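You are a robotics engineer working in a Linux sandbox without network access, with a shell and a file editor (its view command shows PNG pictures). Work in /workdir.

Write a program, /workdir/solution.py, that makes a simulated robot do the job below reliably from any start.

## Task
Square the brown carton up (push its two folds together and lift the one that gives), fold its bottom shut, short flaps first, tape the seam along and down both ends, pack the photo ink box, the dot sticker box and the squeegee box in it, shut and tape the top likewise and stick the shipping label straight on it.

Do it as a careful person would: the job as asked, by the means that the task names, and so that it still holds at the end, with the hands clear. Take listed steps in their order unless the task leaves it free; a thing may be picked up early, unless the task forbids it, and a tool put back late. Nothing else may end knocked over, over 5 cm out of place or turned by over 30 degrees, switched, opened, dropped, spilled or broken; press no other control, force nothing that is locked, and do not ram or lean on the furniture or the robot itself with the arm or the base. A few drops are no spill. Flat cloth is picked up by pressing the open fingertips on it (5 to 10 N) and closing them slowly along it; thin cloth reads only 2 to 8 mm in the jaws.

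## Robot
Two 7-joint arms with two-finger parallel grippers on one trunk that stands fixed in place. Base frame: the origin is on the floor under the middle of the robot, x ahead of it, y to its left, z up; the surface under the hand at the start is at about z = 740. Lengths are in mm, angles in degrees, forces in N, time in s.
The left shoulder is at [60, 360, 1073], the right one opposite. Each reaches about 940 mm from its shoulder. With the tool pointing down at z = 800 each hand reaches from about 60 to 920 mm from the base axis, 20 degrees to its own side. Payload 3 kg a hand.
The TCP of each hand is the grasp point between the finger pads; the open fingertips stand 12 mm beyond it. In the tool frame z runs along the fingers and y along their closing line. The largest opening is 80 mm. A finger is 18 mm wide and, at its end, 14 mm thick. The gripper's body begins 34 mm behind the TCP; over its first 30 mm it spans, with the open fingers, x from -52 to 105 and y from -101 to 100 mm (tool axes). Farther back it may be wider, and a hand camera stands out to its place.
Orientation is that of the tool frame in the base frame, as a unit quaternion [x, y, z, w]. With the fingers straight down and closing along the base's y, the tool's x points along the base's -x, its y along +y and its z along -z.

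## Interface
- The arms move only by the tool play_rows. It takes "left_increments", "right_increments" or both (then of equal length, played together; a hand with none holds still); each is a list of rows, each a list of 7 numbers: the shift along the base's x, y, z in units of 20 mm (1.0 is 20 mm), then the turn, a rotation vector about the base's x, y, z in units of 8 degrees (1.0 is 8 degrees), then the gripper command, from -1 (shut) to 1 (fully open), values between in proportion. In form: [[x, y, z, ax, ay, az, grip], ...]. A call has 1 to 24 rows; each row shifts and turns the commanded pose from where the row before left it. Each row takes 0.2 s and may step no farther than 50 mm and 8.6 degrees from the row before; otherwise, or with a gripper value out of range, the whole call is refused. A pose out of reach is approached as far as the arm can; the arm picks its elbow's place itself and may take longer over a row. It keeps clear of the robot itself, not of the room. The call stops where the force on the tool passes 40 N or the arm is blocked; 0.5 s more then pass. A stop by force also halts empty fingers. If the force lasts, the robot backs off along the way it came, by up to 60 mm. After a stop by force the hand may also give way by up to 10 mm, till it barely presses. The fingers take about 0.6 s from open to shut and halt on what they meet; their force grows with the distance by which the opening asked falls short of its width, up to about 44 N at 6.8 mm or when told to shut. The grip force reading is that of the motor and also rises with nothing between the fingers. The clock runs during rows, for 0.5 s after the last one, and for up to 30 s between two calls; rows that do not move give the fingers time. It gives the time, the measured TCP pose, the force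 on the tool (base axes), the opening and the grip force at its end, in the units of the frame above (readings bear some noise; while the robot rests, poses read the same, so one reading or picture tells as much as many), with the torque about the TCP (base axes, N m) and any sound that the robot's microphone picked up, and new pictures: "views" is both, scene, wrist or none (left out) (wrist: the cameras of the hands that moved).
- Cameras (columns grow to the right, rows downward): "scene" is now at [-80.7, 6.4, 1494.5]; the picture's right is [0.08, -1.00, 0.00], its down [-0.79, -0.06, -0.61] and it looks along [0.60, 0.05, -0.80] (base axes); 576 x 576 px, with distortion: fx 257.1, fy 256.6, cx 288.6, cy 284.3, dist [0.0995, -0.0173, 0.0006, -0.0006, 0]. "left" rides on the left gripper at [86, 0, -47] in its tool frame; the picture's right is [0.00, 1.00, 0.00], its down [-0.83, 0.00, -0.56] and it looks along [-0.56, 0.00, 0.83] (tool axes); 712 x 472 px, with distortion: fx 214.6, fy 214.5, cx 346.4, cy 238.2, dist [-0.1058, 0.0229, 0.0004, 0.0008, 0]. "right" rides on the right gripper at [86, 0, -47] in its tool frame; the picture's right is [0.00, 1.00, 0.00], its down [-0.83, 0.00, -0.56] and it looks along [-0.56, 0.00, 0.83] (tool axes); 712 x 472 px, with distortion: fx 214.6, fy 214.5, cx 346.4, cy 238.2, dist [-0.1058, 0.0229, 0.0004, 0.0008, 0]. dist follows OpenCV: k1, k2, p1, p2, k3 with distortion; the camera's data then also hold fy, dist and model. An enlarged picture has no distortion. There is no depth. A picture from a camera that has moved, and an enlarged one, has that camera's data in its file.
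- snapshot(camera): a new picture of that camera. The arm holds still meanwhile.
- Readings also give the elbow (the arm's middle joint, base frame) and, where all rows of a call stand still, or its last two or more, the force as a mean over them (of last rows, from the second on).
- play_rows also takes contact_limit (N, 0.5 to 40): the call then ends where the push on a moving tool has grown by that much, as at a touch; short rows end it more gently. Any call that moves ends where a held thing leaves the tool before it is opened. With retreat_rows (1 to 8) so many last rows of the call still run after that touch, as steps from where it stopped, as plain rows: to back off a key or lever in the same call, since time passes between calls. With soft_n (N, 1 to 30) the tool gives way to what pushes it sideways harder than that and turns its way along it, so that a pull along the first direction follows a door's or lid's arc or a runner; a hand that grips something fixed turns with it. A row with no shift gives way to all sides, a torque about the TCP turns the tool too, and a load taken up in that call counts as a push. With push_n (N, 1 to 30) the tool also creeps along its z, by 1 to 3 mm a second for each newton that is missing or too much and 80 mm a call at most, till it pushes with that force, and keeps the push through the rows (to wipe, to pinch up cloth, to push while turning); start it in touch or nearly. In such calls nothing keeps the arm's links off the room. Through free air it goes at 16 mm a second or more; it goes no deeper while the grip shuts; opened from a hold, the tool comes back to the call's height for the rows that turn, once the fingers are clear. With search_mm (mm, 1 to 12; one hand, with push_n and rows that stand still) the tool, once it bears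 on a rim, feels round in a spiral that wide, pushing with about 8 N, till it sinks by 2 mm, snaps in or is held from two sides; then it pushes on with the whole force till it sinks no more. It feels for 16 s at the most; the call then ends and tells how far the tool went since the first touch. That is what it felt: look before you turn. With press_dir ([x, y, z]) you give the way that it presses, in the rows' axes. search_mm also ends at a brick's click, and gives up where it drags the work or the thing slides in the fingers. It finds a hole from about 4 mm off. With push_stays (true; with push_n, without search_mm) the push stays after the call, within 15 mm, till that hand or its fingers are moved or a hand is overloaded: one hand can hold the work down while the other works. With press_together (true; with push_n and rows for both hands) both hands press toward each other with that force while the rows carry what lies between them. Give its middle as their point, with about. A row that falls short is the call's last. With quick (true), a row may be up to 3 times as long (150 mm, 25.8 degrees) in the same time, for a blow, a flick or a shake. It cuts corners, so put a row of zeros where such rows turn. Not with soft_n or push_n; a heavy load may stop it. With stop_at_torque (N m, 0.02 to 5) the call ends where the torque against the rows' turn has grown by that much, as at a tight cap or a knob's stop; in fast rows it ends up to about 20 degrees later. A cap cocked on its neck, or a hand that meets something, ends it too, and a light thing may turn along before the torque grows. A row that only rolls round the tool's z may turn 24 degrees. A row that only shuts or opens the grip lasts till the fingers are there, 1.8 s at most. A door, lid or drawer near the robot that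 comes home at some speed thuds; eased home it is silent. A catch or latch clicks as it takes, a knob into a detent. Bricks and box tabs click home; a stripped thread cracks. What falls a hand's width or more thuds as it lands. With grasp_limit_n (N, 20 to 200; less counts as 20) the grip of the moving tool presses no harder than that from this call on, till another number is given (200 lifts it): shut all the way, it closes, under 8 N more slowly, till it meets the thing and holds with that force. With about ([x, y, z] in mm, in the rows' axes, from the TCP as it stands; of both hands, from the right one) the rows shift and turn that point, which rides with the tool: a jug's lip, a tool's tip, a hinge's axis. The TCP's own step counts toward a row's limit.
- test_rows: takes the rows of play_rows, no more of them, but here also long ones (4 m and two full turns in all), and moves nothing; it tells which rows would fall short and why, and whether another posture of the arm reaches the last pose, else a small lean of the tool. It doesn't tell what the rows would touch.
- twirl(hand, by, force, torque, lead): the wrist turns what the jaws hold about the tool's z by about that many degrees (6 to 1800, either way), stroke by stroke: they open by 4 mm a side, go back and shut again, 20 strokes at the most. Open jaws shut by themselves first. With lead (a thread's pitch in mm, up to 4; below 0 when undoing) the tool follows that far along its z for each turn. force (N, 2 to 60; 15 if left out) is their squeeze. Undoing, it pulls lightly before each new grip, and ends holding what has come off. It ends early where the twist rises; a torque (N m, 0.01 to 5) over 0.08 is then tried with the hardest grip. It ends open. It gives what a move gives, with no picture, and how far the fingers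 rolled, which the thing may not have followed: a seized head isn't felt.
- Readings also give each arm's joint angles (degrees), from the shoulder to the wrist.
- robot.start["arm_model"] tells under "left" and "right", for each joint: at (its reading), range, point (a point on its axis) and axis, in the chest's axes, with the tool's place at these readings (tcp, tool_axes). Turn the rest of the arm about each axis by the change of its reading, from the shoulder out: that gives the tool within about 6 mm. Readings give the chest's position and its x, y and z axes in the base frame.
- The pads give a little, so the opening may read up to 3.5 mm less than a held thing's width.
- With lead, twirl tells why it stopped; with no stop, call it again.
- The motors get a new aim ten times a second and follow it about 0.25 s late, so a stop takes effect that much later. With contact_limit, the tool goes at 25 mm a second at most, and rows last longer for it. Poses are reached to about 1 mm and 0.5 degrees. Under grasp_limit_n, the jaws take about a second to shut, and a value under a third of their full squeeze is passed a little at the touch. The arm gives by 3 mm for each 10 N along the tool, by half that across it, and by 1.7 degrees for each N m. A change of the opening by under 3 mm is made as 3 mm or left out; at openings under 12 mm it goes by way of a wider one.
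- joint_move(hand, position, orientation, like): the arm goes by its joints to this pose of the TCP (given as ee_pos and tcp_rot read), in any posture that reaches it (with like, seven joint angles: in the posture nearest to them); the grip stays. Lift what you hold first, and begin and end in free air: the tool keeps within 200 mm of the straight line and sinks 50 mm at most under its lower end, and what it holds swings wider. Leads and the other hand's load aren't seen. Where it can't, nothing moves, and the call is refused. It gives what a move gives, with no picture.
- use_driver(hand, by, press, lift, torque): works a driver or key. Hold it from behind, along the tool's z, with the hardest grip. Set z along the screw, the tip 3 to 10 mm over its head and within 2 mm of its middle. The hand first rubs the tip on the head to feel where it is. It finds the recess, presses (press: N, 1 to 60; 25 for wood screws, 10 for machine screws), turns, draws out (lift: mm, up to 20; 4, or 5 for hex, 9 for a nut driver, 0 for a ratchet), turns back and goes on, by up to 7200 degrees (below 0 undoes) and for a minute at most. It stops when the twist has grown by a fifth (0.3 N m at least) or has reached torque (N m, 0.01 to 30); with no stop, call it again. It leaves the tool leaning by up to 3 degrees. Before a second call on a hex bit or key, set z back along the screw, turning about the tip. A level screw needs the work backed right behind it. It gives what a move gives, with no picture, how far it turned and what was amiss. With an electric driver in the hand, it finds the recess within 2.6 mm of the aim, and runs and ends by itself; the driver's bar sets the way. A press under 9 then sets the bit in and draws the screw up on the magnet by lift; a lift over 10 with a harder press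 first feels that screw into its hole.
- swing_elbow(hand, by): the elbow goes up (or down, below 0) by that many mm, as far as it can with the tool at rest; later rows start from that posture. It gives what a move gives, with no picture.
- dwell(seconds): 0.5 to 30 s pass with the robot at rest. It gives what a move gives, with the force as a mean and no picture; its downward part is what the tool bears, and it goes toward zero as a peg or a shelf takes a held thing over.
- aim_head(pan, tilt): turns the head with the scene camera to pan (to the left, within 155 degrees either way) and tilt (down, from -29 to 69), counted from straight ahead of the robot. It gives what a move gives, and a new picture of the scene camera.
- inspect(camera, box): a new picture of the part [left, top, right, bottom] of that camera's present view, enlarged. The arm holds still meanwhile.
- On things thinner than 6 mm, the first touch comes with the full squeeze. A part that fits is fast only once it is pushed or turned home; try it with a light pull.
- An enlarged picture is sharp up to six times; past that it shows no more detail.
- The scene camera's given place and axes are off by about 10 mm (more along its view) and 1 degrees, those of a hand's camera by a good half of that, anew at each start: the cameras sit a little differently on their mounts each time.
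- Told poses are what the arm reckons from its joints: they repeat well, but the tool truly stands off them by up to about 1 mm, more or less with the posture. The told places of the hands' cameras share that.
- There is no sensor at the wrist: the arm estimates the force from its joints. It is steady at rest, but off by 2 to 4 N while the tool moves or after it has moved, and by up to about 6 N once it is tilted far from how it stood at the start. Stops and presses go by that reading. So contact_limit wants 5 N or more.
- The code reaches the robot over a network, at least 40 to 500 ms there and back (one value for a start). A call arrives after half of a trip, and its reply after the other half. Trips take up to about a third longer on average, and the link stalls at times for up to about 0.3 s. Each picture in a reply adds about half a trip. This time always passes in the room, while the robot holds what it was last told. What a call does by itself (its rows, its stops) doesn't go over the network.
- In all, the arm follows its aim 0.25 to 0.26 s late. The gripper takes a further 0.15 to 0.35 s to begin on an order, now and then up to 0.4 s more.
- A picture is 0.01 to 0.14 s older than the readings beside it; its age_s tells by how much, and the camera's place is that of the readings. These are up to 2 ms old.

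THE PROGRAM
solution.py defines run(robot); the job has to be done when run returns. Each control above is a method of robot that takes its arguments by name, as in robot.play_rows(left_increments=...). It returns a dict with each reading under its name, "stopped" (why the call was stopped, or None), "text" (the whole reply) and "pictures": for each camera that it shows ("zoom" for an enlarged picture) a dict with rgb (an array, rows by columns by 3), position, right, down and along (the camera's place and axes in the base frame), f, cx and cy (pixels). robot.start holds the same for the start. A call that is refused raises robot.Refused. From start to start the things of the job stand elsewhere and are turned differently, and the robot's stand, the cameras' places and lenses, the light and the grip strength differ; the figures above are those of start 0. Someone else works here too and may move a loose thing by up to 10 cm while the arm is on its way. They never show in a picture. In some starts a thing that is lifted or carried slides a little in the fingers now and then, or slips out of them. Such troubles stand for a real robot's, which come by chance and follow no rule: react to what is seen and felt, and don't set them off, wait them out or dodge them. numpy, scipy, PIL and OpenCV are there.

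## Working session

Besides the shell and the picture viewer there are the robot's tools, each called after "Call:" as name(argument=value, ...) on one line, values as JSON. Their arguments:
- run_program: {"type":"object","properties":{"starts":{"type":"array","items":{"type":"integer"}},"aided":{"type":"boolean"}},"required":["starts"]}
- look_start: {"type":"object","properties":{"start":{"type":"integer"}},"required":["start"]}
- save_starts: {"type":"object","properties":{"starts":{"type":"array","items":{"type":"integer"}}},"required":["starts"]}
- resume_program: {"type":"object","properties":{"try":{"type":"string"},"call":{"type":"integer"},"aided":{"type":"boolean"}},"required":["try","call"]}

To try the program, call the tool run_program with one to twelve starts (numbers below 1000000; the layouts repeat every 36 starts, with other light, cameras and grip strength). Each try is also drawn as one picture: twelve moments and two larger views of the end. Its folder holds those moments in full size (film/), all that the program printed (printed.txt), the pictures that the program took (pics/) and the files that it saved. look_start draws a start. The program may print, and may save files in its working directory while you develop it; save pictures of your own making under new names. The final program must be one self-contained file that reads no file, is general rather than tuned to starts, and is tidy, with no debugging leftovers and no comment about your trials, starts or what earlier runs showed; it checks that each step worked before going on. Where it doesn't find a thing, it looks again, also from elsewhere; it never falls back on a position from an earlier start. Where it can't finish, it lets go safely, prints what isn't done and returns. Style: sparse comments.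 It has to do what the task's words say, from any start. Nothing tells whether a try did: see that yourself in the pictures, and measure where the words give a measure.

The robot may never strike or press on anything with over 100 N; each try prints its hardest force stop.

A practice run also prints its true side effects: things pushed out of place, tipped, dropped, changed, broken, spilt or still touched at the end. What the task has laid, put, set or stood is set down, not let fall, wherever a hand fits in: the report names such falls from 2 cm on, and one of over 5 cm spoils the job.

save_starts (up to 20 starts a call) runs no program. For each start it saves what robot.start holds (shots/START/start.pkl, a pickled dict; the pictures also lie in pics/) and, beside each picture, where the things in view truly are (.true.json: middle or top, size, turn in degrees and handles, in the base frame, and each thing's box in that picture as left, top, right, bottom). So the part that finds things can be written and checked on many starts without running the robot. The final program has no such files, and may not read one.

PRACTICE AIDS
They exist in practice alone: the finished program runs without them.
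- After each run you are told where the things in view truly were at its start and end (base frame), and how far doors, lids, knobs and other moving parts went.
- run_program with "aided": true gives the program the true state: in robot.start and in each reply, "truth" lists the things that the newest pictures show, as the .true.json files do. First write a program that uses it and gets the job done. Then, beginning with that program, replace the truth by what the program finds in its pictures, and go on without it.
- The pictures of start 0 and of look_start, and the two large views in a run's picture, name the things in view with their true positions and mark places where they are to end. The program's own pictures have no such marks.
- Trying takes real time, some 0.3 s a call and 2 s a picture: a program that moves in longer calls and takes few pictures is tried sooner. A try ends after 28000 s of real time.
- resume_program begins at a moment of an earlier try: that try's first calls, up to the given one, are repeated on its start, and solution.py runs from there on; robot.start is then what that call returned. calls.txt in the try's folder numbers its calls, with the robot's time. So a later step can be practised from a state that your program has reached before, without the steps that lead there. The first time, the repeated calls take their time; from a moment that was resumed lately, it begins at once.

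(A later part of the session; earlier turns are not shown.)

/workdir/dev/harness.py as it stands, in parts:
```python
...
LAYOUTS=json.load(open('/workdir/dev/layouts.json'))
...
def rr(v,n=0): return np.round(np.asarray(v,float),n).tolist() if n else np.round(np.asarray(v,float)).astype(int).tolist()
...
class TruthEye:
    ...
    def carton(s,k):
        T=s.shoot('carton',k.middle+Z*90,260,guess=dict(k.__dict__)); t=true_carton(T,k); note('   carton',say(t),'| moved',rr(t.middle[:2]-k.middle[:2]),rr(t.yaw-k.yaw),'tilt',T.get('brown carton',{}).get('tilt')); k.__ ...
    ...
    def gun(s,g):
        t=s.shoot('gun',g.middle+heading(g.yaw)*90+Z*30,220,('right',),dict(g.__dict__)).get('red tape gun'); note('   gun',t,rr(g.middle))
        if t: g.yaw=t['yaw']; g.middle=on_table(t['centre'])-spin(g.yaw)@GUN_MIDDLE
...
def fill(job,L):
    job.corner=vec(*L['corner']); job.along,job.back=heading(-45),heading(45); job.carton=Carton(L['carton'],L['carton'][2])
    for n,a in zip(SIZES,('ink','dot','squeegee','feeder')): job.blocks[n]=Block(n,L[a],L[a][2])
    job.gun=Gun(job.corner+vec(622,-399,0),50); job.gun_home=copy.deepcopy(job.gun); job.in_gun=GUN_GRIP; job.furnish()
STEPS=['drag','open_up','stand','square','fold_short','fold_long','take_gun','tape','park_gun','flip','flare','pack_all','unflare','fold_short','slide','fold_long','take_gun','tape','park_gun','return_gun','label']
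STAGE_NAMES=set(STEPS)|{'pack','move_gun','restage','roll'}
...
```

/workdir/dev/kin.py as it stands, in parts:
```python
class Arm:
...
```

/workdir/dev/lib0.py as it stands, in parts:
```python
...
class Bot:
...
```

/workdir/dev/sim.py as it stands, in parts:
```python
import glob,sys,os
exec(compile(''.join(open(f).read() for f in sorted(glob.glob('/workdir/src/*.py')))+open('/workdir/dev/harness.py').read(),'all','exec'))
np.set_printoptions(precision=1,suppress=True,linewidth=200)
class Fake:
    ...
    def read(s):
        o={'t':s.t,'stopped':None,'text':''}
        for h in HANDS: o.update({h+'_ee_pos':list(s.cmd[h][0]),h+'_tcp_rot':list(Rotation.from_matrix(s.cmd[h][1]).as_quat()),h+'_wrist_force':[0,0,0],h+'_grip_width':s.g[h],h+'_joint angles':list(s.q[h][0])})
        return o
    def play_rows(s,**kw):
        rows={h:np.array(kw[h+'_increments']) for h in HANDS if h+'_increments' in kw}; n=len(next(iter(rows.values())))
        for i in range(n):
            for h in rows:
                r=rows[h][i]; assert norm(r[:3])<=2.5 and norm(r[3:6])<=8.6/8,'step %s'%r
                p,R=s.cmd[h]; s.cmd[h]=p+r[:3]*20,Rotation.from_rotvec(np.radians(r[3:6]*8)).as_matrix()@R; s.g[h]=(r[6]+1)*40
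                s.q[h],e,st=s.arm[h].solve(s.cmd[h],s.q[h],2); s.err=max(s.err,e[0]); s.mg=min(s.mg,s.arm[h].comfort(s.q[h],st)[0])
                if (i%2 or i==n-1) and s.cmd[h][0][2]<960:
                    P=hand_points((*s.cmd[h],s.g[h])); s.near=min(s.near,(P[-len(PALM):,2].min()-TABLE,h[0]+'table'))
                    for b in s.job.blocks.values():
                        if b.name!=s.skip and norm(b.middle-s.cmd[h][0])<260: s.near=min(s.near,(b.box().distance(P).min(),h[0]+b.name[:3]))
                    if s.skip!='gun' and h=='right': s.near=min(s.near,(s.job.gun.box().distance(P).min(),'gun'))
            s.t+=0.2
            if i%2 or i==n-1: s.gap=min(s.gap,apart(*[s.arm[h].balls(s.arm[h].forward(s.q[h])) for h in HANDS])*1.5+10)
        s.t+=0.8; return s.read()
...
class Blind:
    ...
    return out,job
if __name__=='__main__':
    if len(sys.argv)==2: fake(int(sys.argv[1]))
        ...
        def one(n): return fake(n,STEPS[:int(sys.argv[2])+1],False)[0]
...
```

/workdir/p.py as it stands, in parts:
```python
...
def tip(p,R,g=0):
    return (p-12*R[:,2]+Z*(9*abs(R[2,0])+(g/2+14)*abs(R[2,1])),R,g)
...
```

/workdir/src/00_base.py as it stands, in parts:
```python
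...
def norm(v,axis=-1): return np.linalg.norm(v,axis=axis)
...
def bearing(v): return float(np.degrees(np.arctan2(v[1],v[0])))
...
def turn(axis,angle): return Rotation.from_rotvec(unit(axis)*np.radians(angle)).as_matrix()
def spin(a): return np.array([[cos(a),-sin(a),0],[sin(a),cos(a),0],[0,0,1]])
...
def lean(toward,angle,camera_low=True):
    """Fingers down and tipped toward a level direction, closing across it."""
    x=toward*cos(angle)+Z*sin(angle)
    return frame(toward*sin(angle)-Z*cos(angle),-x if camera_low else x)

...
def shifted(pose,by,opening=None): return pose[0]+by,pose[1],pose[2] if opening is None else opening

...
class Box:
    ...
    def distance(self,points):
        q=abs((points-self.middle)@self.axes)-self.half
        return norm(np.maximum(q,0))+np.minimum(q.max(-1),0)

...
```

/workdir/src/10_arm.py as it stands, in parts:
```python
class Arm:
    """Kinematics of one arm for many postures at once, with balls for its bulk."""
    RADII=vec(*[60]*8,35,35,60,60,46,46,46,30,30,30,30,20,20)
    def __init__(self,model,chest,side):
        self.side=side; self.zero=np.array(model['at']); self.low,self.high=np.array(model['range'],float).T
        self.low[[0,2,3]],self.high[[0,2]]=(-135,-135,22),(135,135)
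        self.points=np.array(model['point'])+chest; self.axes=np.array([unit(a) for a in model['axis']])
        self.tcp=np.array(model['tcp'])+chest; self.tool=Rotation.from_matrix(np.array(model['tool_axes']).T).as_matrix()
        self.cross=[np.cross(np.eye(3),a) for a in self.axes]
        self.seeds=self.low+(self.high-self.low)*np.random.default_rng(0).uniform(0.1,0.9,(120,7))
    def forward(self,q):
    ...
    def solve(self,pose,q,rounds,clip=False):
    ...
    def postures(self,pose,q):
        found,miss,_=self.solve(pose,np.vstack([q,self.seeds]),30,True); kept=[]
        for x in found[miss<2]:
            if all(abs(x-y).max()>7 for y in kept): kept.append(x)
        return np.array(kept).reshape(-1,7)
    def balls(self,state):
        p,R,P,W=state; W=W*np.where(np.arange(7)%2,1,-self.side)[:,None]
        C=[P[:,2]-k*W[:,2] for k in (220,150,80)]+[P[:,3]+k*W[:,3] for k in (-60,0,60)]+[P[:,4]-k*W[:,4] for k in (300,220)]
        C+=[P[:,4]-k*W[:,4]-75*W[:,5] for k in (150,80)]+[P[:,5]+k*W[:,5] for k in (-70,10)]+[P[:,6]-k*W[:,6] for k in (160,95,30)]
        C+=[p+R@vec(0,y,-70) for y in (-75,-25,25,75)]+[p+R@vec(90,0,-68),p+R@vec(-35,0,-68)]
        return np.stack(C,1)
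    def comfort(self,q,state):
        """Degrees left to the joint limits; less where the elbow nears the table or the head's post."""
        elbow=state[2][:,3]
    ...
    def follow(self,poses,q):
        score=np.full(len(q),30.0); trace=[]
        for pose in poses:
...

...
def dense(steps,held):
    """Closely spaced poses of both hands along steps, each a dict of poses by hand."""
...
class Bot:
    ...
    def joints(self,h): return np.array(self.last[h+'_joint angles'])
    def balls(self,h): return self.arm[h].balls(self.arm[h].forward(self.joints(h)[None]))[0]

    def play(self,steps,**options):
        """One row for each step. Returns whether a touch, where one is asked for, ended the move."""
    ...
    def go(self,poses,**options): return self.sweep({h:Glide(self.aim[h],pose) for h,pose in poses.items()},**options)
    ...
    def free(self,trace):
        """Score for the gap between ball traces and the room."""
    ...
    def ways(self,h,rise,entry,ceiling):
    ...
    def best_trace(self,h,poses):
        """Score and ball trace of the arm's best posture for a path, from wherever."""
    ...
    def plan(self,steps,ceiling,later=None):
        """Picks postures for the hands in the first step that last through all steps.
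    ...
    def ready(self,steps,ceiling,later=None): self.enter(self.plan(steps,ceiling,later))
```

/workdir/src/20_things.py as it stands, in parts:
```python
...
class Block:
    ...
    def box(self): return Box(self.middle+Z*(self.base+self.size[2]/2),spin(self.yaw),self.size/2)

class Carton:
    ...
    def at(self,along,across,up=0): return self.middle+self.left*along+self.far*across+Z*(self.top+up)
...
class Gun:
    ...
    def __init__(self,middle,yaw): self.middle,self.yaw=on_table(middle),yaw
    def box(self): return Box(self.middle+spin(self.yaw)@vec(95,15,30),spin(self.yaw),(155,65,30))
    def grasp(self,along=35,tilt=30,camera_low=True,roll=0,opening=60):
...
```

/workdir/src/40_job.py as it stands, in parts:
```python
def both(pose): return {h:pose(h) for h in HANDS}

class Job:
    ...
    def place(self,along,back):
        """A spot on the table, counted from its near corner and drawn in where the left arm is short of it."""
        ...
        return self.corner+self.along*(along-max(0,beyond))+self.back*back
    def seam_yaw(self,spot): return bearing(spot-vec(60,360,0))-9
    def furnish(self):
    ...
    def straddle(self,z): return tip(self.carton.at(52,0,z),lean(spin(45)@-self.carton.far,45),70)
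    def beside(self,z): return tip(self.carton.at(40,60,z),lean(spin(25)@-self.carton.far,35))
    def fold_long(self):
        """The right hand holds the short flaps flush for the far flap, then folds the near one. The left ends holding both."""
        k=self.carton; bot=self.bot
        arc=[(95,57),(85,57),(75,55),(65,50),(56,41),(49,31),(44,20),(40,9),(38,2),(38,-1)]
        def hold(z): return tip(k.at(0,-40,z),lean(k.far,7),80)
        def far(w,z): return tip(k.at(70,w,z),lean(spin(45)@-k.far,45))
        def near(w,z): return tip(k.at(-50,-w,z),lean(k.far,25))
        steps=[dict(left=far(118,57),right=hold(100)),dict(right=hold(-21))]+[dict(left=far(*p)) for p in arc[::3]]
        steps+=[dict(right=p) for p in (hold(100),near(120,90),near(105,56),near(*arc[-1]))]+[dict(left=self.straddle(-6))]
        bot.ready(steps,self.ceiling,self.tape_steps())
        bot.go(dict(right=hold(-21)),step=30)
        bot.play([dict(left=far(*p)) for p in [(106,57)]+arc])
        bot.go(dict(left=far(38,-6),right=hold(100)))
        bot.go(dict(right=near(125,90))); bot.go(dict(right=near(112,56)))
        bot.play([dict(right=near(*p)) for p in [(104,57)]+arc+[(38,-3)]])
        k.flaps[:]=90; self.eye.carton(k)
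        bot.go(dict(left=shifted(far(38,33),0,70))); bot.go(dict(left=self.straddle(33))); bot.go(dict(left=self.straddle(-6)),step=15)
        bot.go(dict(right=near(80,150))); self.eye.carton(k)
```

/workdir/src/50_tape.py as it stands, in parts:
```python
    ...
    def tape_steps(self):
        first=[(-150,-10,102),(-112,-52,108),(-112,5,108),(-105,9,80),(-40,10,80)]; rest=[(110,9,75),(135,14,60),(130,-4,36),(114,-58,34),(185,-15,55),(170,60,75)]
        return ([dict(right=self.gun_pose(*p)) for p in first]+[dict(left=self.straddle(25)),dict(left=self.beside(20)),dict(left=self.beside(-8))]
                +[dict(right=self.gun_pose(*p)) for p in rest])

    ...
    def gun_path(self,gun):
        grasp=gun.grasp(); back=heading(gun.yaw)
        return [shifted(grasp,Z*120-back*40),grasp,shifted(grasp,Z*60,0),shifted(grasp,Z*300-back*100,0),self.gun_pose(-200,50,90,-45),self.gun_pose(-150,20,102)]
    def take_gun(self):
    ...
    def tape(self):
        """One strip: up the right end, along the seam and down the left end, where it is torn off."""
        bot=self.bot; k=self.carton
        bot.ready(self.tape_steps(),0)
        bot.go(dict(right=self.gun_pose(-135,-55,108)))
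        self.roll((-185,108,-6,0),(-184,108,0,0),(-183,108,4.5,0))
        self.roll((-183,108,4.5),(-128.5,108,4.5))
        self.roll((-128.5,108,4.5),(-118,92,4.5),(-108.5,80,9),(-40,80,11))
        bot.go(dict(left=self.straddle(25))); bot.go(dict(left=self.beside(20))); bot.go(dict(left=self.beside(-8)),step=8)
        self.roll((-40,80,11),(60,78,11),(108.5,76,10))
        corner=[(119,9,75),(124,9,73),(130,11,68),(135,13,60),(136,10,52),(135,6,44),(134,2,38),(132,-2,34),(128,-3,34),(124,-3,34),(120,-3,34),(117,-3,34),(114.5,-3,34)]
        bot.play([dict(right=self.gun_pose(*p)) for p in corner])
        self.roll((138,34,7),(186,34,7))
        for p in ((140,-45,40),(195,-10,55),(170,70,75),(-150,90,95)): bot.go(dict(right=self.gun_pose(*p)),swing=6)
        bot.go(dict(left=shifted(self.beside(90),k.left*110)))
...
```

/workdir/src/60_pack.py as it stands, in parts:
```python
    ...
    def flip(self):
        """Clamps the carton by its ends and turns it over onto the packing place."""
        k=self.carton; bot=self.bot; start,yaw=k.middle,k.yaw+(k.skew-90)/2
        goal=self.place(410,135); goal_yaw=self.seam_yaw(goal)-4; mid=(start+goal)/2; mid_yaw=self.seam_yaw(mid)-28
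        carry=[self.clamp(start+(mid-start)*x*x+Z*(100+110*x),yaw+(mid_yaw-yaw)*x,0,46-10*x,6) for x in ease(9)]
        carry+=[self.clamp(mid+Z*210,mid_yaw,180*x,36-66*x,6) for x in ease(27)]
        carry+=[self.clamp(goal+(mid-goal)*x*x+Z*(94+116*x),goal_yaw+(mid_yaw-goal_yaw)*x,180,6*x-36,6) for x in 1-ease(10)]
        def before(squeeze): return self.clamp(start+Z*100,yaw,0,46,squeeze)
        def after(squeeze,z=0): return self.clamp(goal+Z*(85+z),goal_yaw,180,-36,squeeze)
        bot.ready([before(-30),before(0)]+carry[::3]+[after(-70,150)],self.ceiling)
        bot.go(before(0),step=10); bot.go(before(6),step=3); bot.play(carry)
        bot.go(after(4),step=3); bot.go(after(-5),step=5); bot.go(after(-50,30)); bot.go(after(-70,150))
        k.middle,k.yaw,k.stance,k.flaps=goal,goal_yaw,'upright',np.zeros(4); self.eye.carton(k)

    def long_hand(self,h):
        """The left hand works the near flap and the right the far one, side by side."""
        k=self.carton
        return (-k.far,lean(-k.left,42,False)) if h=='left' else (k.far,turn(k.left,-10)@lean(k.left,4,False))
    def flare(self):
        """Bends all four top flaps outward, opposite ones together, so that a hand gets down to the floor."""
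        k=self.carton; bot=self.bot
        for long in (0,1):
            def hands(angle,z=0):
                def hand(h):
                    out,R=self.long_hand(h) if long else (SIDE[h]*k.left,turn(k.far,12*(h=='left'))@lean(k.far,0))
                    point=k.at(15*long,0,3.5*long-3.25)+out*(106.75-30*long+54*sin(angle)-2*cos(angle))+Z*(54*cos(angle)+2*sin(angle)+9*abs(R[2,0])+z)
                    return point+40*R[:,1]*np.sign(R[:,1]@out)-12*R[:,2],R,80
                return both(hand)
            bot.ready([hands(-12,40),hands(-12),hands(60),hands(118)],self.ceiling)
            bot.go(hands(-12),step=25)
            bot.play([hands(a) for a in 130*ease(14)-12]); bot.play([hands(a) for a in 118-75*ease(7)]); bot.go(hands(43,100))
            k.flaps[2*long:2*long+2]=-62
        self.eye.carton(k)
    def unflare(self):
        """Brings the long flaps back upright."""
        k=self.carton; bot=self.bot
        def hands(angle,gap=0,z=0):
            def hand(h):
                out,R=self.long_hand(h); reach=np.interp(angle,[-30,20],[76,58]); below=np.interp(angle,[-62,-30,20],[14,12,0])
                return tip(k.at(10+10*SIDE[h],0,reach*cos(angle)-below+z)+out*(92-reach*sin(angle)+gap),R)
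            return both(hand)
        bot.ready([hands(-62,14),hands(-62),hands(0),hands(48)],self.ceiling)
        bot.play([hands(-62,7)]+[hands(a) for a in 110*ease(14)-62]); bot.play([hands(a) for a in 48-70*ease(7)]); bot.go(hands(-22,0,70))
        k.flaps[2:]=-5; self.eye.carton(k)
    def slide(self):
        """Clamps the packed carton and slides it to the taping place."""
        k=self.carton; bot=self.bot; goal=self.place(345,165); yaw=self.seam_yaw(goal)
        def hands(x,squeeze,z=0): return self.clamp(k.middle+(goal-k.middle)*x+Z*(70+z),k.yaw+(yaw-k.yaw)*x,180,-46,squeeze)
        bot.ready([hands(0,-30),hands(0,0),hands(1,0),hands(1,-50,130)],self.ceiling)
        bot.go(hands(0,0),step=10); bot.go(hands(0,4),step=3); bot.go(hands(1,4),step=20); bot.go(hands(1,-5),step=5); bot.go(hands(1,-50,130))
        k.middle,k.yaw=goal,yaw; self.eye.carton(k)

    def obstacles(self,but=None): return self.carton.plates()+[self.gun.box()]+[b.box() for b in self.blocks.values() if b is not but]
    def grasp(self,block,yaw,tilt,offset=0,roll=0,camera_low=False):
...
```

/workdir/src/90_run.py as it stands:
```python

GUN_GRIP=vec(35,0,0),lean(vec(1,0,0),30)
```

```bash
cd /workdir; export OMP_NUM_THREADS=1 OPENBLAS_NUM_THREADS=1; cat > /tmp/e1.py <<'E'
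__name__='x'; exec(open('/workdir/dev/sim.py').read())
def setup(n):
    r=Fake(n); bot=Bot(r,r.start); job=r.job=Job(bot,Blind()); fill(job,LAYOUTS[n]); return job,bot
def detail(bot,h,poses):
    arm=bot.arm[h]; Q=arm.postures(poses[0],bot.joints(h)); _,sc,_=arm.follow(poses,Q); q=Q[[sc.argmax()]]
    for i,p in enumerate(poses):
        q,e,st=arm.solve(p,q,2)
        if i%3==0: print(i,rr(p[0]),rr(q[0]),rr(arm.comfort(q,st)),rr(e),rr(st[2][0,3]))
for n in (1,20,9,35,3):
  job,bot=setup(n); k=job.carton
  for stance in ('inverted','upright'):
    k.stance=stance; o=[]
    for u,v in ((340,165),(340,220),(300,165)):
      for dy in (-20,-10,0,10):
        k.middle=job.place(u,v); k.yaw=job.seam_yaw(k.middle)+dy
        path=dense(job.tape_steps(),bot.aim)['right']; o.append('%3.0f'%bot.best_trace('right',path)[0])
      o.append('|')
    print(n,stance[:3],rr(job.seam_yaw(job.place(340,165))),*o)
job,bot=setup(1); k=job.carton; k.stance='upright'; k.middle=job.place(340,165); k.yaw=job.seam_yaw(k.middle)
detail(bot,'right',dense([s for s in job.tape_steps() if 'right' in s],bot.aim)['right'])
E
python3 /tmp/e1.py
```

```text
1 inv -61  26  22  10  10 |  30  25  16   8 |  22  21  10  13 |
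1 upr -61  17  13  -0  -0 |  26  20  -1   2 |  15  13   3   2 |
20 inv -54  30  26  15   4 |  30  20  -1   1 |  22  28  10   6 |
20 upr -54  27  10  -1  -1 |  27  -0  -1 -23 |  30  16   0  -1 |
9 inv -47  30  22  10 -16 |  29  15   1 -29 |  30  22  13   1 |
9 upr -47  22  -0  -1 -28 |  14  13 -19 -25 |  29  -0  -0 -23 |
35 inv -50   9  16  12   8 |  30  16  16  11 |  16  19   9  10 |
35 upr -50  23  28   8   1 |  28  15   2   2 |  18  30  13   2 |
3 inv -46  30  13  15  11 |  30  29  16   0 |  30  11  17   0 |
3 upr -46  28  16   2  10 |  28  11   0   3 |  25  24  12   1 |
0 [670, -485, 1025] [-99, 96, 90, 125, -79, 34, -184] [3] [0] [92, -683, 1040]
3 [661, -468, 1003] [-100, 98, 87, 127, -79, 33, -182] [1] [0] [88, -682, 1025]
6 [628, -409, 1049] [-101, 86, 90, 136, -100, 27, -166] [13] [0] [81, -685, 1093]
9 [580, -322, 1059] [-100, 82, 95, 146, -120, 34, -146] [17] [0] [86, -682, 1121]
12 [532, -233, 1058] [-94, 82, 99, 155, -130, 45, -131] [17] [0] [117, -676, 1132]
15 [481, -141, 1054] [-81, 75, 106, 161, -134, 63, -119] [13] [0] [186, -643, 1177]
18 [442, -69, 1008] [-58, 56, 103, 160, -136, 84, -113] [14] [0] [261, -531, 1265]
21 [436, -59, 928] [-38, 46, 84, 158, -140, 92, -105] [16] [0] [294, -439, 1287]
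24 [431, -49, 1014] [-57, 58, 105, 159, -132, 80, -106] [15] [0] [267, -532, 1258]
27 [461, -104, 1085] [-75, 73, 113, 159, -126, 67, -115] [15] [0] [209, -623, 1197]
```

```bash
cd /workdir; export OMP_NUM_THREADS=1 OPENBLAS_NUM_THREADS=1; python3 - <<'E'
import re
def sub(f,a,b):
    s=open(f).read(); assert a in s,(f,a); open(f,'w').write(s.replace(a,b))
sub('src/10_arm.py','46,46,46,30,30,30,30,20,20','46,46,46,26,26,26,26,20,20')
sub('src/20_things.py',"""    def box(self): return Box(self.middle+spin(self.yaw)@vec(95,15,30),spin(self.yaw),(155,65,30))""","""    def boxes(self):
        parts=(((0,0,29),(60,12,17)),((127,25,29),(55,55,29)),((160,-20,29),(90,28,29)))
        return [Box(self.middle+spin(self.yaw)@vec(*middle),spin(self.yaw),half) for middle,half in parts]""")
sub('src/60_pack.py','[self.gun.box()]','self.gun.boxes()')
sub('dev/sim.py',"s.job.gun.box().distance(P).min()","min(b.distance(P).min() for b in s.job.gun.boxes())")
sub('src/60_pack.py',"turn(k.far,12*(h=='left'))@lean(k.far,0)","lean(k.far,0)")
sub('src/60_pack.py',"lean(-k.left,42,False)) if h=='left' else (k.far,turn(k.left,-10)@lean(k.left,4,False))","lean(-k.left,38,False)) if h=='left' else (k.far,turn(k.left,-10)@lean(k.left,0,False))")
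s=open('src/60_pack.py').read(); a=s.index('    def unflare'); b=s.index('    def slide'); s=s[:a]+s[b:]
s=s.replace("""            k.flaps[2*long:2*long+2]=-62
""","""            k.flaps[2*long:2*long+2]=-62
        bot.go(dict(left=shifted(bot.aim['left'],k.left*230+Z*30)))
""")
open('src/60_pack.py','w').write(s)
sub('dev/harness.py',"'unflare',","")
s=open('src/40_job.py').read(); a=s.index('    def fold_long')
s=s[:a]+'''    def fold_long(self):
        """The right hand holds the short flaps flush for the far flap, then folds the near one. The left ends holding both."""
        k=self.carton; bot=self.bot
        def arc(angle):
            flared=[(165,22),(158,22),(150,22),(141,27),(133,32),(120,42),(107,52)] if angle<-8 else [(118,57),(106,57)]
            return flared+[(95,57),(85,57),(75,55),(65,50),(56,41),(49,31),(44,20),(40,9),(38,2),(38,-1)]
        def hold(z): return tip(k.at(0,-42,z),lean(k.far,8),80)
        def far(w,z): return tip(k.at(70,w,z),lean(spin(np.interp(w,[65,150],[45,60]))@-k.far,45))
        def near(w,z): return tip(k.at(-50,-w,z),lean(k.far,25))
        outer,inner=arc(k.flaps[2]),arc(k.flaps[3])
        steps=[dict(left=far(*outer[0]),right=hold(100)),dict(right=hold(-21))]+[dict(left=far(*p)) for p in outer[::3]]
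        steps+=[dict(right=p) for p in (hold(100),near(inner[0][0],90),near(*inner[0]),near(*inner[-1]))]+[dict(left=self.straddle(-6))]
        bot.ready(steps,self.ceiling,self.tape_steps())
        bot.go(dict(right=hold(-21)),step=30)
        bot.play([dict(left=far(*p)) for p in outer[1:]])
        bot.go(dict(left=far(38,-6),right=hold(100)))
        bot.go(dict(right=near(inner[0][0]+5,95))); k.flaps[:3]=90; self.eye.carton(k)
        bot.go(dict(right=near(*inner[0])))
        bot.play([dict(right=near(*p)) for p in inner[1:]+[(38,-3)]])
        k.flaps[3]=90; self.eye.carton(k)
        bot.go(dict(left=shifted(far(38,33),0,70))); bot.go(dict(left=self.straddle(33))); bot.go(dict(left=self.straddle(-6)),step=15)
        bot.go(dict(right=near(80,150))); self.eye.carton(k)
'''
s=s.replace("return bearing(spot-vec(60,360,0))-9","return bearing(spot-vec(60,360,0))+PAR['dy']")
open('src/40_job.py','w').write(s)
sub('src/60_pack.py',"goal_yaw=self.seam_yaw(goal)-4; mid=(start+goal)/2; mid_yaw=self.seam_yaw(mid)-28","goal_yaw=self.seam_yaw(goal)-PAR['dy']+PAR['py']; mid=(start+goal)/2; mid_yaw=self.seam_yaw(mid)-PAR['dy']-37")
open('src/90_run.py','a').write("PAR=dict(dy=-20,py=-9)\n")
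sub('dev/sim.py',"if __name__=='__main__':","PAR.update(eval('dict(%s)'%os.environ.get('PAR','')))\nif __name__=='__main__':")
E
cat > /tmp/e2.py <<'E'
__name__='x'; exec(open('/workdir/dev/sim.py').read())
def setup(n):
    r=Fake(n); bot=Bot(r,r.start); job=r.job=Job(bot,Blind()); fill(job,LAYOUTS[n]); return job,bot
seen={}
for n in range(36): seen.setdefault(tuple(rr(LAYOUTS[n]['corner'][:2])),n)
print(seen)
class Stop(Exception): pass
for c,n in sorted(seen.items()):
  if n not in (1,20,9,35,3,12,0,6): continue
  for stance in ('inverted','upright'):
    o=[]
    for u,v in ((340,165),(310,165)):
      for dy in (-32,-26,-20,-14):
        job,bot=setup(n); k=job.carton; k.stance=stance; k.skew=90; k.flaps[:]=(70,70,0,0) if stance=='inverted' else (70,70,-62,-62)
        PAR['dy']=dy; k.middle=job.place(u,v); k.yaw=job.seam_yaw(k.middle)
        def enter(plan): o.append('%3.0f/%2.0f'%(plan.score,bot.best_trace('right',dense(job.tape_steps(),bot.aim)['right'])[0])); raise Stop
        bot.enter=enter
        try: job.fold_long()
        except Stop: pass
      o.append('|')
    print(n,c,stance[:3],*o)
E
python3 /tmp/e2.py
```

```text
{(205, -23): 0, (205, -165): 1, (240, 83): 3, (240, -59): 4, (205, -94): 5, (311, 12): 6, (346, -23): 9, (240, 12): 10, (240, -129): 11, (276, -94): 12, (276, -23): 14, (311, -129): 20, (311, -59): 24, (205, 47): 35}
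1 (205, -165) inv -50/24 -50/26 -50/26   8/22 | -50/22 -44/24  -2/22  12/21 |
1 (205, -165) upr -50/17 -50/12 -50/13   8/ 3 | -60/16 -47/15   1/14  -0/ 8 |
0 (205, -23) inv -17/30  -3/26   4/21  10/21 | -15/30  -3/30   1/17  10/27 |
0 (205, -23) upr  -5/24   6/25   9/24  11/ 8 |  -1/21   5/22   6/22   7/ 8 |
35 (205, 47) inv -14/24  -7/16   2/15  11/16 | -12/21  -4/18   5/19  10/ 2 |
35 (205, 47) upr  -2/23   4/28  14/30  15/15 |  -4/16   6/20  12/30  13/21 |
3 (240, 83) inv -15/30  -5/10   3/12  11/16 | -11/30  -4/30   3/11  12/14 |
3 (240, 83) upr  -2/26   8/30  13/18  20/10 |   1/23   9/28  16/24  17/13 |
12 (276, -94) inv -50/20 -50/18 -50/18   5/19 | -50/30 -22/12  -3/16   4/23 |
12 (276, -94) upr -50/30 -50/24 -50/12  10/-1 | -50/29 -23/27   7/17  14/ 3 |
20 (311, -129) inv -50/20 -50/17 -50/18   9/19 | -50/30 -25/12  -3/16   6/23 |
20 (311, -129) upr -50/30 -50/23 -50/12  10/-1 | -50/30 -26/27   7/16  14/ 3 |
6 (311, 12) inv -52/30 -14/30  -3/22   9/15 | -25/30  -8/30   3/30   5/17 |
6 (311, 12) upr -52/27  -7/12  10/ 3  19/ 0 | -20/30  -0/17  11/ 7  20/ 0 |
9 (346, -23) inv -50/30 -50/29 -50/23   4/16 | -50/30 -42/30  -3/22   9/19 |
9 (346, -23) upr -50/30 -50/15 -50/-0   9/-1 | -50/22 -47/21   3/-0  16/ 0 |
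```

```bash
cd /workdir; export OMP_NUM_THREADS=1 OPENBLAS_NUM_THREADS=1; cat >> dev/sim.py <<'E'
E
python3 - <<'E'
s=open('/workdir/dev/sim.py').read()
s=s.replace("PAR.update(",'''def setup(n):
    r=Fake(n); bot=Bot(r,r.start); job=r.job=Job(bot,Blind()); fill(job,LAYOUTS[n]); r.skip=None; return job,bot
def limits(bot,h,poses,q=None):
    arm=bot.arm[h]
    if q is None:
        Q=arm.postures(poses[0],bot.joints(h)); _,sc,tr=arm.follow(poses,Q); q=Q[np.minimum(sc,bot.free(tr)).argmax()]
    q=q[None]; w={}
    for i,p in enumerate(poses):
        q,e,st=arm.solve(p,q,2); el=st[2][0,3]; m=np.minimum(q-arm.low,arm.high-q)[0]
        for k,v in [('q%d'%(j+1),m[j]) for j in range(7)]+[('elz',(el[2]-930)/5),('pole',(norm(el[:2]-(-110,0))-160)/3),('room',bot.free(arm.balls(st)[:,None])[0]),('err',99 if e[0]<5 else -50)]:
            w[k]=min(w.get(k,(999,)),(v,i))
    return ' '.join('%s:%.0f@%d%%'%(k,v,100*i/len(poses)) for k,(v,i) in sorted(w.items(),key=lambda x:x[1])[:3] if v<25)
PAR.update(''',1)
open('/workdir/dev/sim.py','w').write(s)
E
cat > /tmp/e2.py <<'E'
__name__='x'; exec(open('/workdir/dev/sim.py').read())
class Stop(Exception): pass
for n in (1,20,9,6,0):
  for stance in ('inverted','upright'):
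      for dy in (-20,-14):
        job,bot=setup(n); k=job.carton; k.stance=stance; k.skew=90; k.flaps[:]=(70,70,0,0) if stance=='inverted' else (70,70,-62,-62)
        PAR['dy']=dy; k.middle=job.place(330,165); k.yaw=job.seam_yaw(k.middle)
        def plan(steps,c,later):
            p=dense(steps,bot.aim)['left']; p2=dense(later,dict(left=p[-1],right=p[-1])); P=bot.__class__.plan(bot,steps,c,later)
            print(n,stance[:3],dy,'%.0f'%P.score,'L',limits(bot,'left',p+p2['left']),'(%d%%)'%(100*len(p)/len(p+p2['left'])),'| R',limits(bot,'right',p2['right'])); raise Stop
        bot.plan=plan
        try: job.fold_long()
        except Stop: pass
E
python3 /tmp/e2.py
```

```text
1 inv -20 -19 L q4:8@91% (39%) | R q2:22@5% q4:24@52%
1 inv -14 7 L  (39%) | R q4:22@58% q2:22@5%
1 upr -20 -22 L q4:6@67% q2:18@67% (45%) | R q2:15@5% q3:17@97% q4:19@52%
1 upr -14 7 L  (45%) | R q5:3@5% q6:8@11% q4:22@61%
20 inv -20 -7 L q4:18@62% (39%) | R q3:16@97%
20 inv -14 7 L  (39%) | R q2:20@5% q1:24@79%
20 upr -20 -4 L q4:18@75% q2:23@75% (45%) | R q2:13@5%
20 upr -14 14 L  (45%) | R q6:2@11% q5:3@20% q1:12@0%
9 inv -20 -15 L q4:11@83% (39%) | R q2:23@5%
9 inv -14 6 L  (39%) | R q7:17@0% q2:18@5%
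9 upr -20 -17 L q4:7@87% q2:18@87% (45%) | R q2:-0@5% q5:17@76% elz:18@5%
9 upr -14 13 L  (45%) | R q2:13@5% q7:15@0% q5:22@76%
6 inv -20 -0 L  (39%) | R 
6 inv -14 5 L  (39%) | R q2:21@5%
6 upr -20 10 L  (45%) | R q6:4@11% q5:23@20%
6 upr -14 20 L  (45%) | R q2:0@5% q5:16@76% elz:18@5%
0 inv -20 -1 L  (39%) | R q6:15@11% q5:23@5%
0 inv -14 11 L  (39%) | R 
0 upr -20 8 L  (45%) | R q2:22@5% q3:25@97%
0 upr -14 6 L  (45%) | R q3:6@76% q6:15@11% q5:22@20%
```

```bash
cd /workdir; export OMP_NUM_THREADS=1 OPENBLAS_NUM_THREADS=1; python3 - <<'E'
s=open('/workdir/dev/sim.py').read()
s=s.replace("PAR.update(",'''NAMES='l3 l3 l3 l4 l4 l4 l5 l5 l5b l5b l6 l6 l7 l7 l7 h h h h cam blk'.split()
def pair(a,b):
    d=norm(a[:,:,None]-b[:,None])-Arm.RADII[:,None]-Arm.RADII; i,j,k=np.unravel_index(d.argmin(),d.shape)
    return '%.0f@%d%%:%s-%s'%(d.min(),100*i/len(a),NAMES[j],NAMES[k])
PAR.update(''',1)
open('/workdir/dev/sim.py','w').write(s)
E
cat > /tmp/e2.py <<'E'
__name__='x'; exec(open('/workdir/dev/sim.py').read())
class Stop(Exception): pass
for n in (1,20,9,0):
  for stance in ('inverted','upright'):
      for dy in (-20,-14):
        job,bot=setup(n); k=job.carton; k.stance=stance; k.skew=90; k.flaps[:]=(70,70,0,0) if stance=='inverted' else (70,70,-62,-62)
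        PAR['dy']=dy; k.middle=job.place(330,165); k.yaw=job.seam_yaw(k.middle)
        def plan(steps,c,later):
            p=dense(steps,bot.aim)['left']; p2=dense(later,dict(left=p[-1],right=p[-1])); P=bot.__class__.plan(bot,steps,c,later); a,b=P.ways['left'],P.ways['right']
            tl=bot.arm['left'].follow(p2['left'],a.end[None])[2][0]; tr=bot.best_trace('right',p2['right'])[1]
            print(n,stance[:3],dy,'%.0f (%.0f %.0f)'%(P.score,a.score,b.score),'fold',pair(a.trace,b.trace),'tape',pair(tl,tr),'L',limits(bot,'left',p+p2['left'],a.posture),'| R',limits(bot,'right',dense(steps,bot.aim)['right'],b.posture)); raise Stop
        bot.plan=plan
        try: job.fold_long()
        except Stop: pass
E
python3 /tmp/e2.py
```

```text
1 inv -20 -19 (-19 6) fold 61@95%:blk-h tape -18@73%:l5-cam L q4:4@75% q2:15@64% | R q4:6@72%
1 inv -14 7 (7 9) fold 61@95%:blk-h tape 28@64%:l5b-cam L  | R q4:9@72%
1 upr -20 -22 (-22 -4) fold 61@96%:blk-h tape -23@82%:l5-cam L q4:-3@69% q2:8@67% elz:23@69% | R q4:-4@71% q1:-1@96% q3:3@96%
1 upr -14 7 (10 7) fold 61@96%:blk-h tape 26@64%:l5b-cam L q2:20@72% | R q4:7@67% pole:8@67%
20 inv -20 -7 (-7 21) fold 61@95%:blk-h tape -0@70%:l5-cam L q4:17@62% q2:21@82% | R q4:21@72%
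20 inv -14 7 (7 24) fold 61@95%:blk-h tape 27@64%:l5b-cam L  | R q4:24@72%
20 upr -20 -4 (-4 14) fold 61@96%:blk-h tape 5@73%:l5-cam L q2:-4@45% q4:14@75% elz:14@45% | R q4:14@67%
20 upr -14 14 (14 17) fold 61@96%:blk-h tape 31@64%:l5b-cam L q2:19@74% | R q4:17@67%
9 inv -20 -15 (-15 26) fold 61@95%:blk-h tape -13@70%:l5-cam L q4:9@98% q2:19@98% | R 
9 inv -14 6 (6 26) fold 61@95%:blk-h tape 19@64%:l5b-cam L  | R 
9 upr -20 -17 (-17 26) fold 61@96%:blk-h tape -16@70%:l5-cam L q2:-4@45% q4:0@67% elz:14@45% | R 
9 upr -14 13 (13 26) fold 61@96%:blk-h tape 30@64%:l5b-cam L q2:18@74% | R 
0 inv -20 -1 (-1 10) fold 61@95%:blk-h tape 9@61%:l5b-cam L  | R q4:10@72%
0 inv -14 11 (11 12) fold 61@95%:blk-h tape 26@61%:l5b-cam L  | R q4:12@72%
0 upr -20 8 (11 8) fold 61@96%:blk-h tape 26@61%:l5b-cam L  | R q4:8@67% pole:17@0% q3:18@96%
0 upr -14 6 (6 6) fold 61@96%:blk-h tape 19@58%:l5b-cam L  | R q4:6@67%
```

```bash
cd /workdir; export OMP_NUM_THREADS=1 OPENBLAS_NUM_THREADS=1; cat > dev/ed.py <<'E'
def sub(f,a,b,n=None):
    import glob
    f=glob.glob('/workdir/src/%s*'%f)[0] if f[0].isdigit() else '/workdir/'+f
    s=open(f).read(); assert a in s,(f,a); open(f,'w').write(s.replace(a,b))
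def between(f,a,b,new):
    import glob
    f=glob.glob('/workdir/src/%s*'%f)[0] if f[0].isdigit() else '/workdir/'+f
    s=open(f).read(); i=s.index(a); j=s.index(b,i+1) if b else len(s); open(f,'w').write(s[:i]+new+s[j:])
E
python3 - <<'E'
exec(open('/workdir/dev/ed.py').read())
sub('50','108)','100)'); sub('50',',108,',',100,'); sub('50','(-150,-10,102)','(-150,-10,98)'); sub('50','(-150,20,102)','(-150,20,98)'); sub('50','(-118,92,4.5)','(-118,90,4.5)')
sub('40','lean(k.far,25))','lean(k.far,12))'); sub('40','@-self.carton.far,35))','@-self.carton.far,40))')
sub('90','dy=-20','dy=-12')
E
grep -n "100" src/50_tape.py | cut -c1-150; time python3 dev/sim.py 1,0,35,3,4,5,6,9,10,11,12,14,20,24 99
```

```text
23:        first=[(-150,-10,98),(-112,-52,100),(-112,5,100),(-105,9,80),(-40,10,80)]; rest=[(110,9,75),(135,14,60),(130,-4,36),(114,-58,34),(185,-15,5
41:        return [shifted(grasp,Z*120-back*40),grasp,shifted(grasp,Z*60,0),shifted(grasp,Z*300-back*100,0),self.gun_pose(-200,50,90,-45),self.gun_pos
60:        bot.go(dict(right=self.gun_pose(-135,-55,100)))
61:        self.roll((-185,100,-6,0),(-184,100,0,0),(-183,100,4.5,0))
62:        self.roll((-183,100,4.5),(-128.5,100,4.5))
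63:        self.roll((-128.5,100,4.5),(-118,90,4.5),(-108.5,80,9),(-40,80,11))
1 [205, -165] open_up[20 m32 g95 e0 gun-9 j0] park_gun[ m3 g99 e0 rtable26 j0] flare[17 3(30,30) m29 g7 e0 ldot69 j2] pack_all[13 5(28,5) 13 RESTAGE squ m5 g34 e0 rfee20 j2] take_gun[3(25,3) m5 g99 e0 rtable25 j1] tape[3(16,3) m5 g44 e0 ltable87 j1]
0 [205, -23] drag[20 m33 g99 e0 ldot1 j0] open_up[20 m23 g99 e1 gun-9 j1] flip[-0(-0,-0) m-0 g99 e0 ldot41 j1] flare[20 3(28,16) m16 g15 e1 ldot43 j1] park_gun[ m-71 g99 e12 rtable26 j0]
35 [205, 47] open_up[20 m31 g99 e0 gun-9 j1] park_gun[ m-6 g99 e0 rtable26 j0] flip[-7(-7,20) m-7 g99 e0 ldot41 j2] flare[20 3(30,30) m12 g15 e2 gun64 j2] pack_all[3(3,30) 8(8,30) 8(8,24) 8(8,20) m24 g46 e0 rtable37 j2] park_gun[ m-68 g99 e110 rtable26 j0]
3 [240, 83] drag[20 m36 g99 e0 lpho-5 j0] open_up[20 m37 g99 e5 gun-9 j1] park_gun[ m2 g99 e0 rtable26 j0] flip[-50(-13,-50) m-13 g99 e15 lpho34 j1] flare[20 3(30,16) m13 g15 e37 lpho43 j2] pack_all[9 RESTAGE pho RESTAGE dot RESTAGE squ m6 g99 e0 99 j0] take_gun[7(30,7) m7 g99 e0 rtable25 j0] park_gun[ m-10 g99 e0 rtable26 j0]
4 [240, -59] open_up[20 m23 g99 e0 gun-9 j0] park_gun[ m-9 g99 e0 rtable26 j0] flip[-50(0,-50) m-22 g99 e14 ldot39 j0] flare[20 3(30,30) m31 g-15 e0 gun67 j3] pack_all[18 9 18 RESTAGE squ m9 g44 e0 rfee24 j2] take_gun[5(25,5) m4 g99 e0 rtable25 j1] tape[4(19,4) m6 g74 e1 lfee76 j1]
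5 [205, -94] drag[20 m32 g99 e0 ldot1 j0] open_up[20 m24 g99 e0 gun-9 j0] park_gun[ m1 g99 e0 rtable26 j0] flare[20 3(30,30) m31 g-3 e0 gun71 j2] pack_all[19 17 19 RESTAGE squ m19 g36 e0 rfee33 j1] take_gun[5(29,5) m5 g99 e0 rtable25 j1] park_gun[ m-9 g99 e0 rtable26 j0]
6 [311, 12] open_up[18 m9 g99 e40 gun-9 j0] stand[20 m9 g99 e40 rtable8 j1] square[-50(27,-50) m-1 g45 e42 99 j0] take_gun[9 11 m-61 g99 e3 rtable25 j1] flip[-66(-1,-66) m-14 g99 e118 gun23 j0] flare[20 3(30,30) m31 g15 e0 gun37 j2] pack_all[20 18 20 RESTAGE squ m20 g37 e0 rfee13 j1] fold_short[-50(21,-50) m-48 g48 e25 gun46 j1] slide[-50(30,-50) m-34 g99 e42 gun31 j1] tape[3(30,3) m1 g42 e0 ltable87 j1] park_gun[ m-9 g99 e0 rtable26 j0]
9 [346, -23] open_up[-50(30,-50) m-16 g99 e82 gun-9 j0] stand[20 m13 g99 e80 rtable8 j1] square[-50(30,-50) m-20 g45 e100 99 j0] take_gun[-50(30,-50) 6(30,6) m-60 g99 e52 rtable22 j1] flip[-50(-14,-50) m-54 g99 e157 gun18 j1] flare[13 3(22,20) m17 g-8 e0 gun25 j3] pack_all[20 20 14 RESTAGE squ m14 g38 e0 rfee6 j3] fold_short[-50(19,-50) m-45 g48 e66 gun8 j0] slide[-80(25,-80) m-80 g99 e81 gun16 j0] return_gun[-50(30,-50) m-48 g99 e62 rtable32 j0] label[20 m-45 g21 e0 lfee9 j1]
10 [240, 12] drag[20 m35 g99 e0 lpho-5 j0] open_up[20 m33 g99 e1 gun-9 j1] flip[-50(-25,-50) m-26 g99 e12 ldot38 j1] flare[17 3(27,15) m15 g15 e0 lpho41 j2] pack_all[16 16 16 RESTAGE squ m18 g44 e0 rtable33 j2] take_gun[7(30,7) m7 g99 e0 rtable25 j1] tape[11 m-2 g43 e5 ltable87 j1] park_gun[ m1 g99 e0 rtable26 j0]
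11 [240, -129] open_up[20 m26 g80 e0 gun-9 j0] take_gun[8(30,8) m8 g99 e0 rtable25 j1] park_gun[ m-13 g99 e1 rtable26 j0] flip[-50(-19,-50) m-21 g99 e31 lfee27 j0] flare[20 0(21,30) m21 g-12 e0 ldot41 j2] pack_all[-4(24,30) 19 20 RESTAGE squ m18 g53 e0 rfee21 j3] take_gun[3(30,3) m2 g99 e0 rtable25 j1] tape[4(20,4) m-6 g46 e0 lfee69 j0] park_gun[ m-3 g99 e1 rtable26 j0] label[20 m16 g21 e6 lfee9 j0]
12 [276, -94] open_up[20 m1 g86 e15 gun-9 j0] stand[20 m5 g85 e15 rtable8 j1] take_gun[20 -2(30,-2) m14 g99 e0 rtable25 j1] park_gun[ m-8 g99 e0 rtable26 j0] flip[-50(-18,-50) m-20 g99 e55 ldot38 j0] flare[20 3(22,30) m22 g-20 e0 lpho44 j3] pack_all[20 RESTAGE pho 20 5(25,5) m21 g49 e0 rfee35 j2] take_gun[6(28,6) m6 g99 e0 rtable25 j1] tape[2(19,2) m1 g48 e0 lfee67 j1] park_gun[ m-10 g99 e0 rtable26 j0]
14 [276, -23] drag[20 m45 g99 e0 ldot-1 j0] open_up[20 m-15 g99 e16 gun-9 j0] stand[20 m-15 g99 e17 rtable8 j1] take_gun[20 -18(30,-18) m13 g99 e0 rtable25 j1] flip[-50(0,-50) m-3 g99 e53 lpho34 j0] flare[20 3(30,28) m28 g15 e0 lpho41 j2] pack_all[19 19 19 RESTAGE squ m19 g45 e0 rdot31 j1] fold_long[20 m25 g46 e6 ltable79 j0] take_gun[5(30,5) m5 g99 e0 rtable25 j1] tape[2(26,2) m1 g69 e0 ltable87 j1] park_gun[ m-10 g99 e0 rtable26 j0]
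20 [311, -129] open_up[20 m-0 g94 e16 ltable-1 j0] stand[20 m8 g92 e16 rtable8 j1] square[7(30,7) m-58 g-22 e3 99 j1] fold_short[-3(30,20) m40 g17 e0 ldot92 j1] take_gun[10 11 m8 g99 e1 rtable-2 j0] flip[-50(-15,-50) m-14 g99 e57 lfee45 j0] flare[20 3(22,30) m22 g15 e0 ldot45 j2] pack_all[20 9 RESTAGE dot RESTAGE squ m9 g63 e0 rtable33 j2] take_gun[4(27,4) m4 g99 e0 rtable25 j1] tape[2(18,2) m1 g47 e0 lfee62 j1] park_gun[ m-8 g99 e1 rtable26 j0] return_gun[11 m6 g99 e1 rtable-2 j1]
24 [311, -59] open_up[15 m6 g99 e46 gun-9 j0] stand[20 m6 g99 e45 rtable8 j1] square[-50(30,-50) m-44 g18 e47 99 j0] tape[1(28,1) m-0 g46 e0 99 j1] park_gun[ m-8 g99 e2 rtable26 j0] flip[-50(-18,-50) m-24 g99 e114 gun37 j0] flare[20 3(23,30) m23 g15 e0 gun38 j2] pack_all[20 18 20 RESTAGE squ m17 g67 e0 rtable33 j1] fold_short[-51(27,-51) m-13 g48 e20 gun56 j1] slide[-50(20,-50) m-26 g99 e35 gun31 j0] take_gun[1(30,1) m1 g99 e0 rtable25 j0] park_gun[ m1 g99 e1 rtable26 j0]
real	1m45.411s
user	3m23.296s
sys	0m0.326s
```

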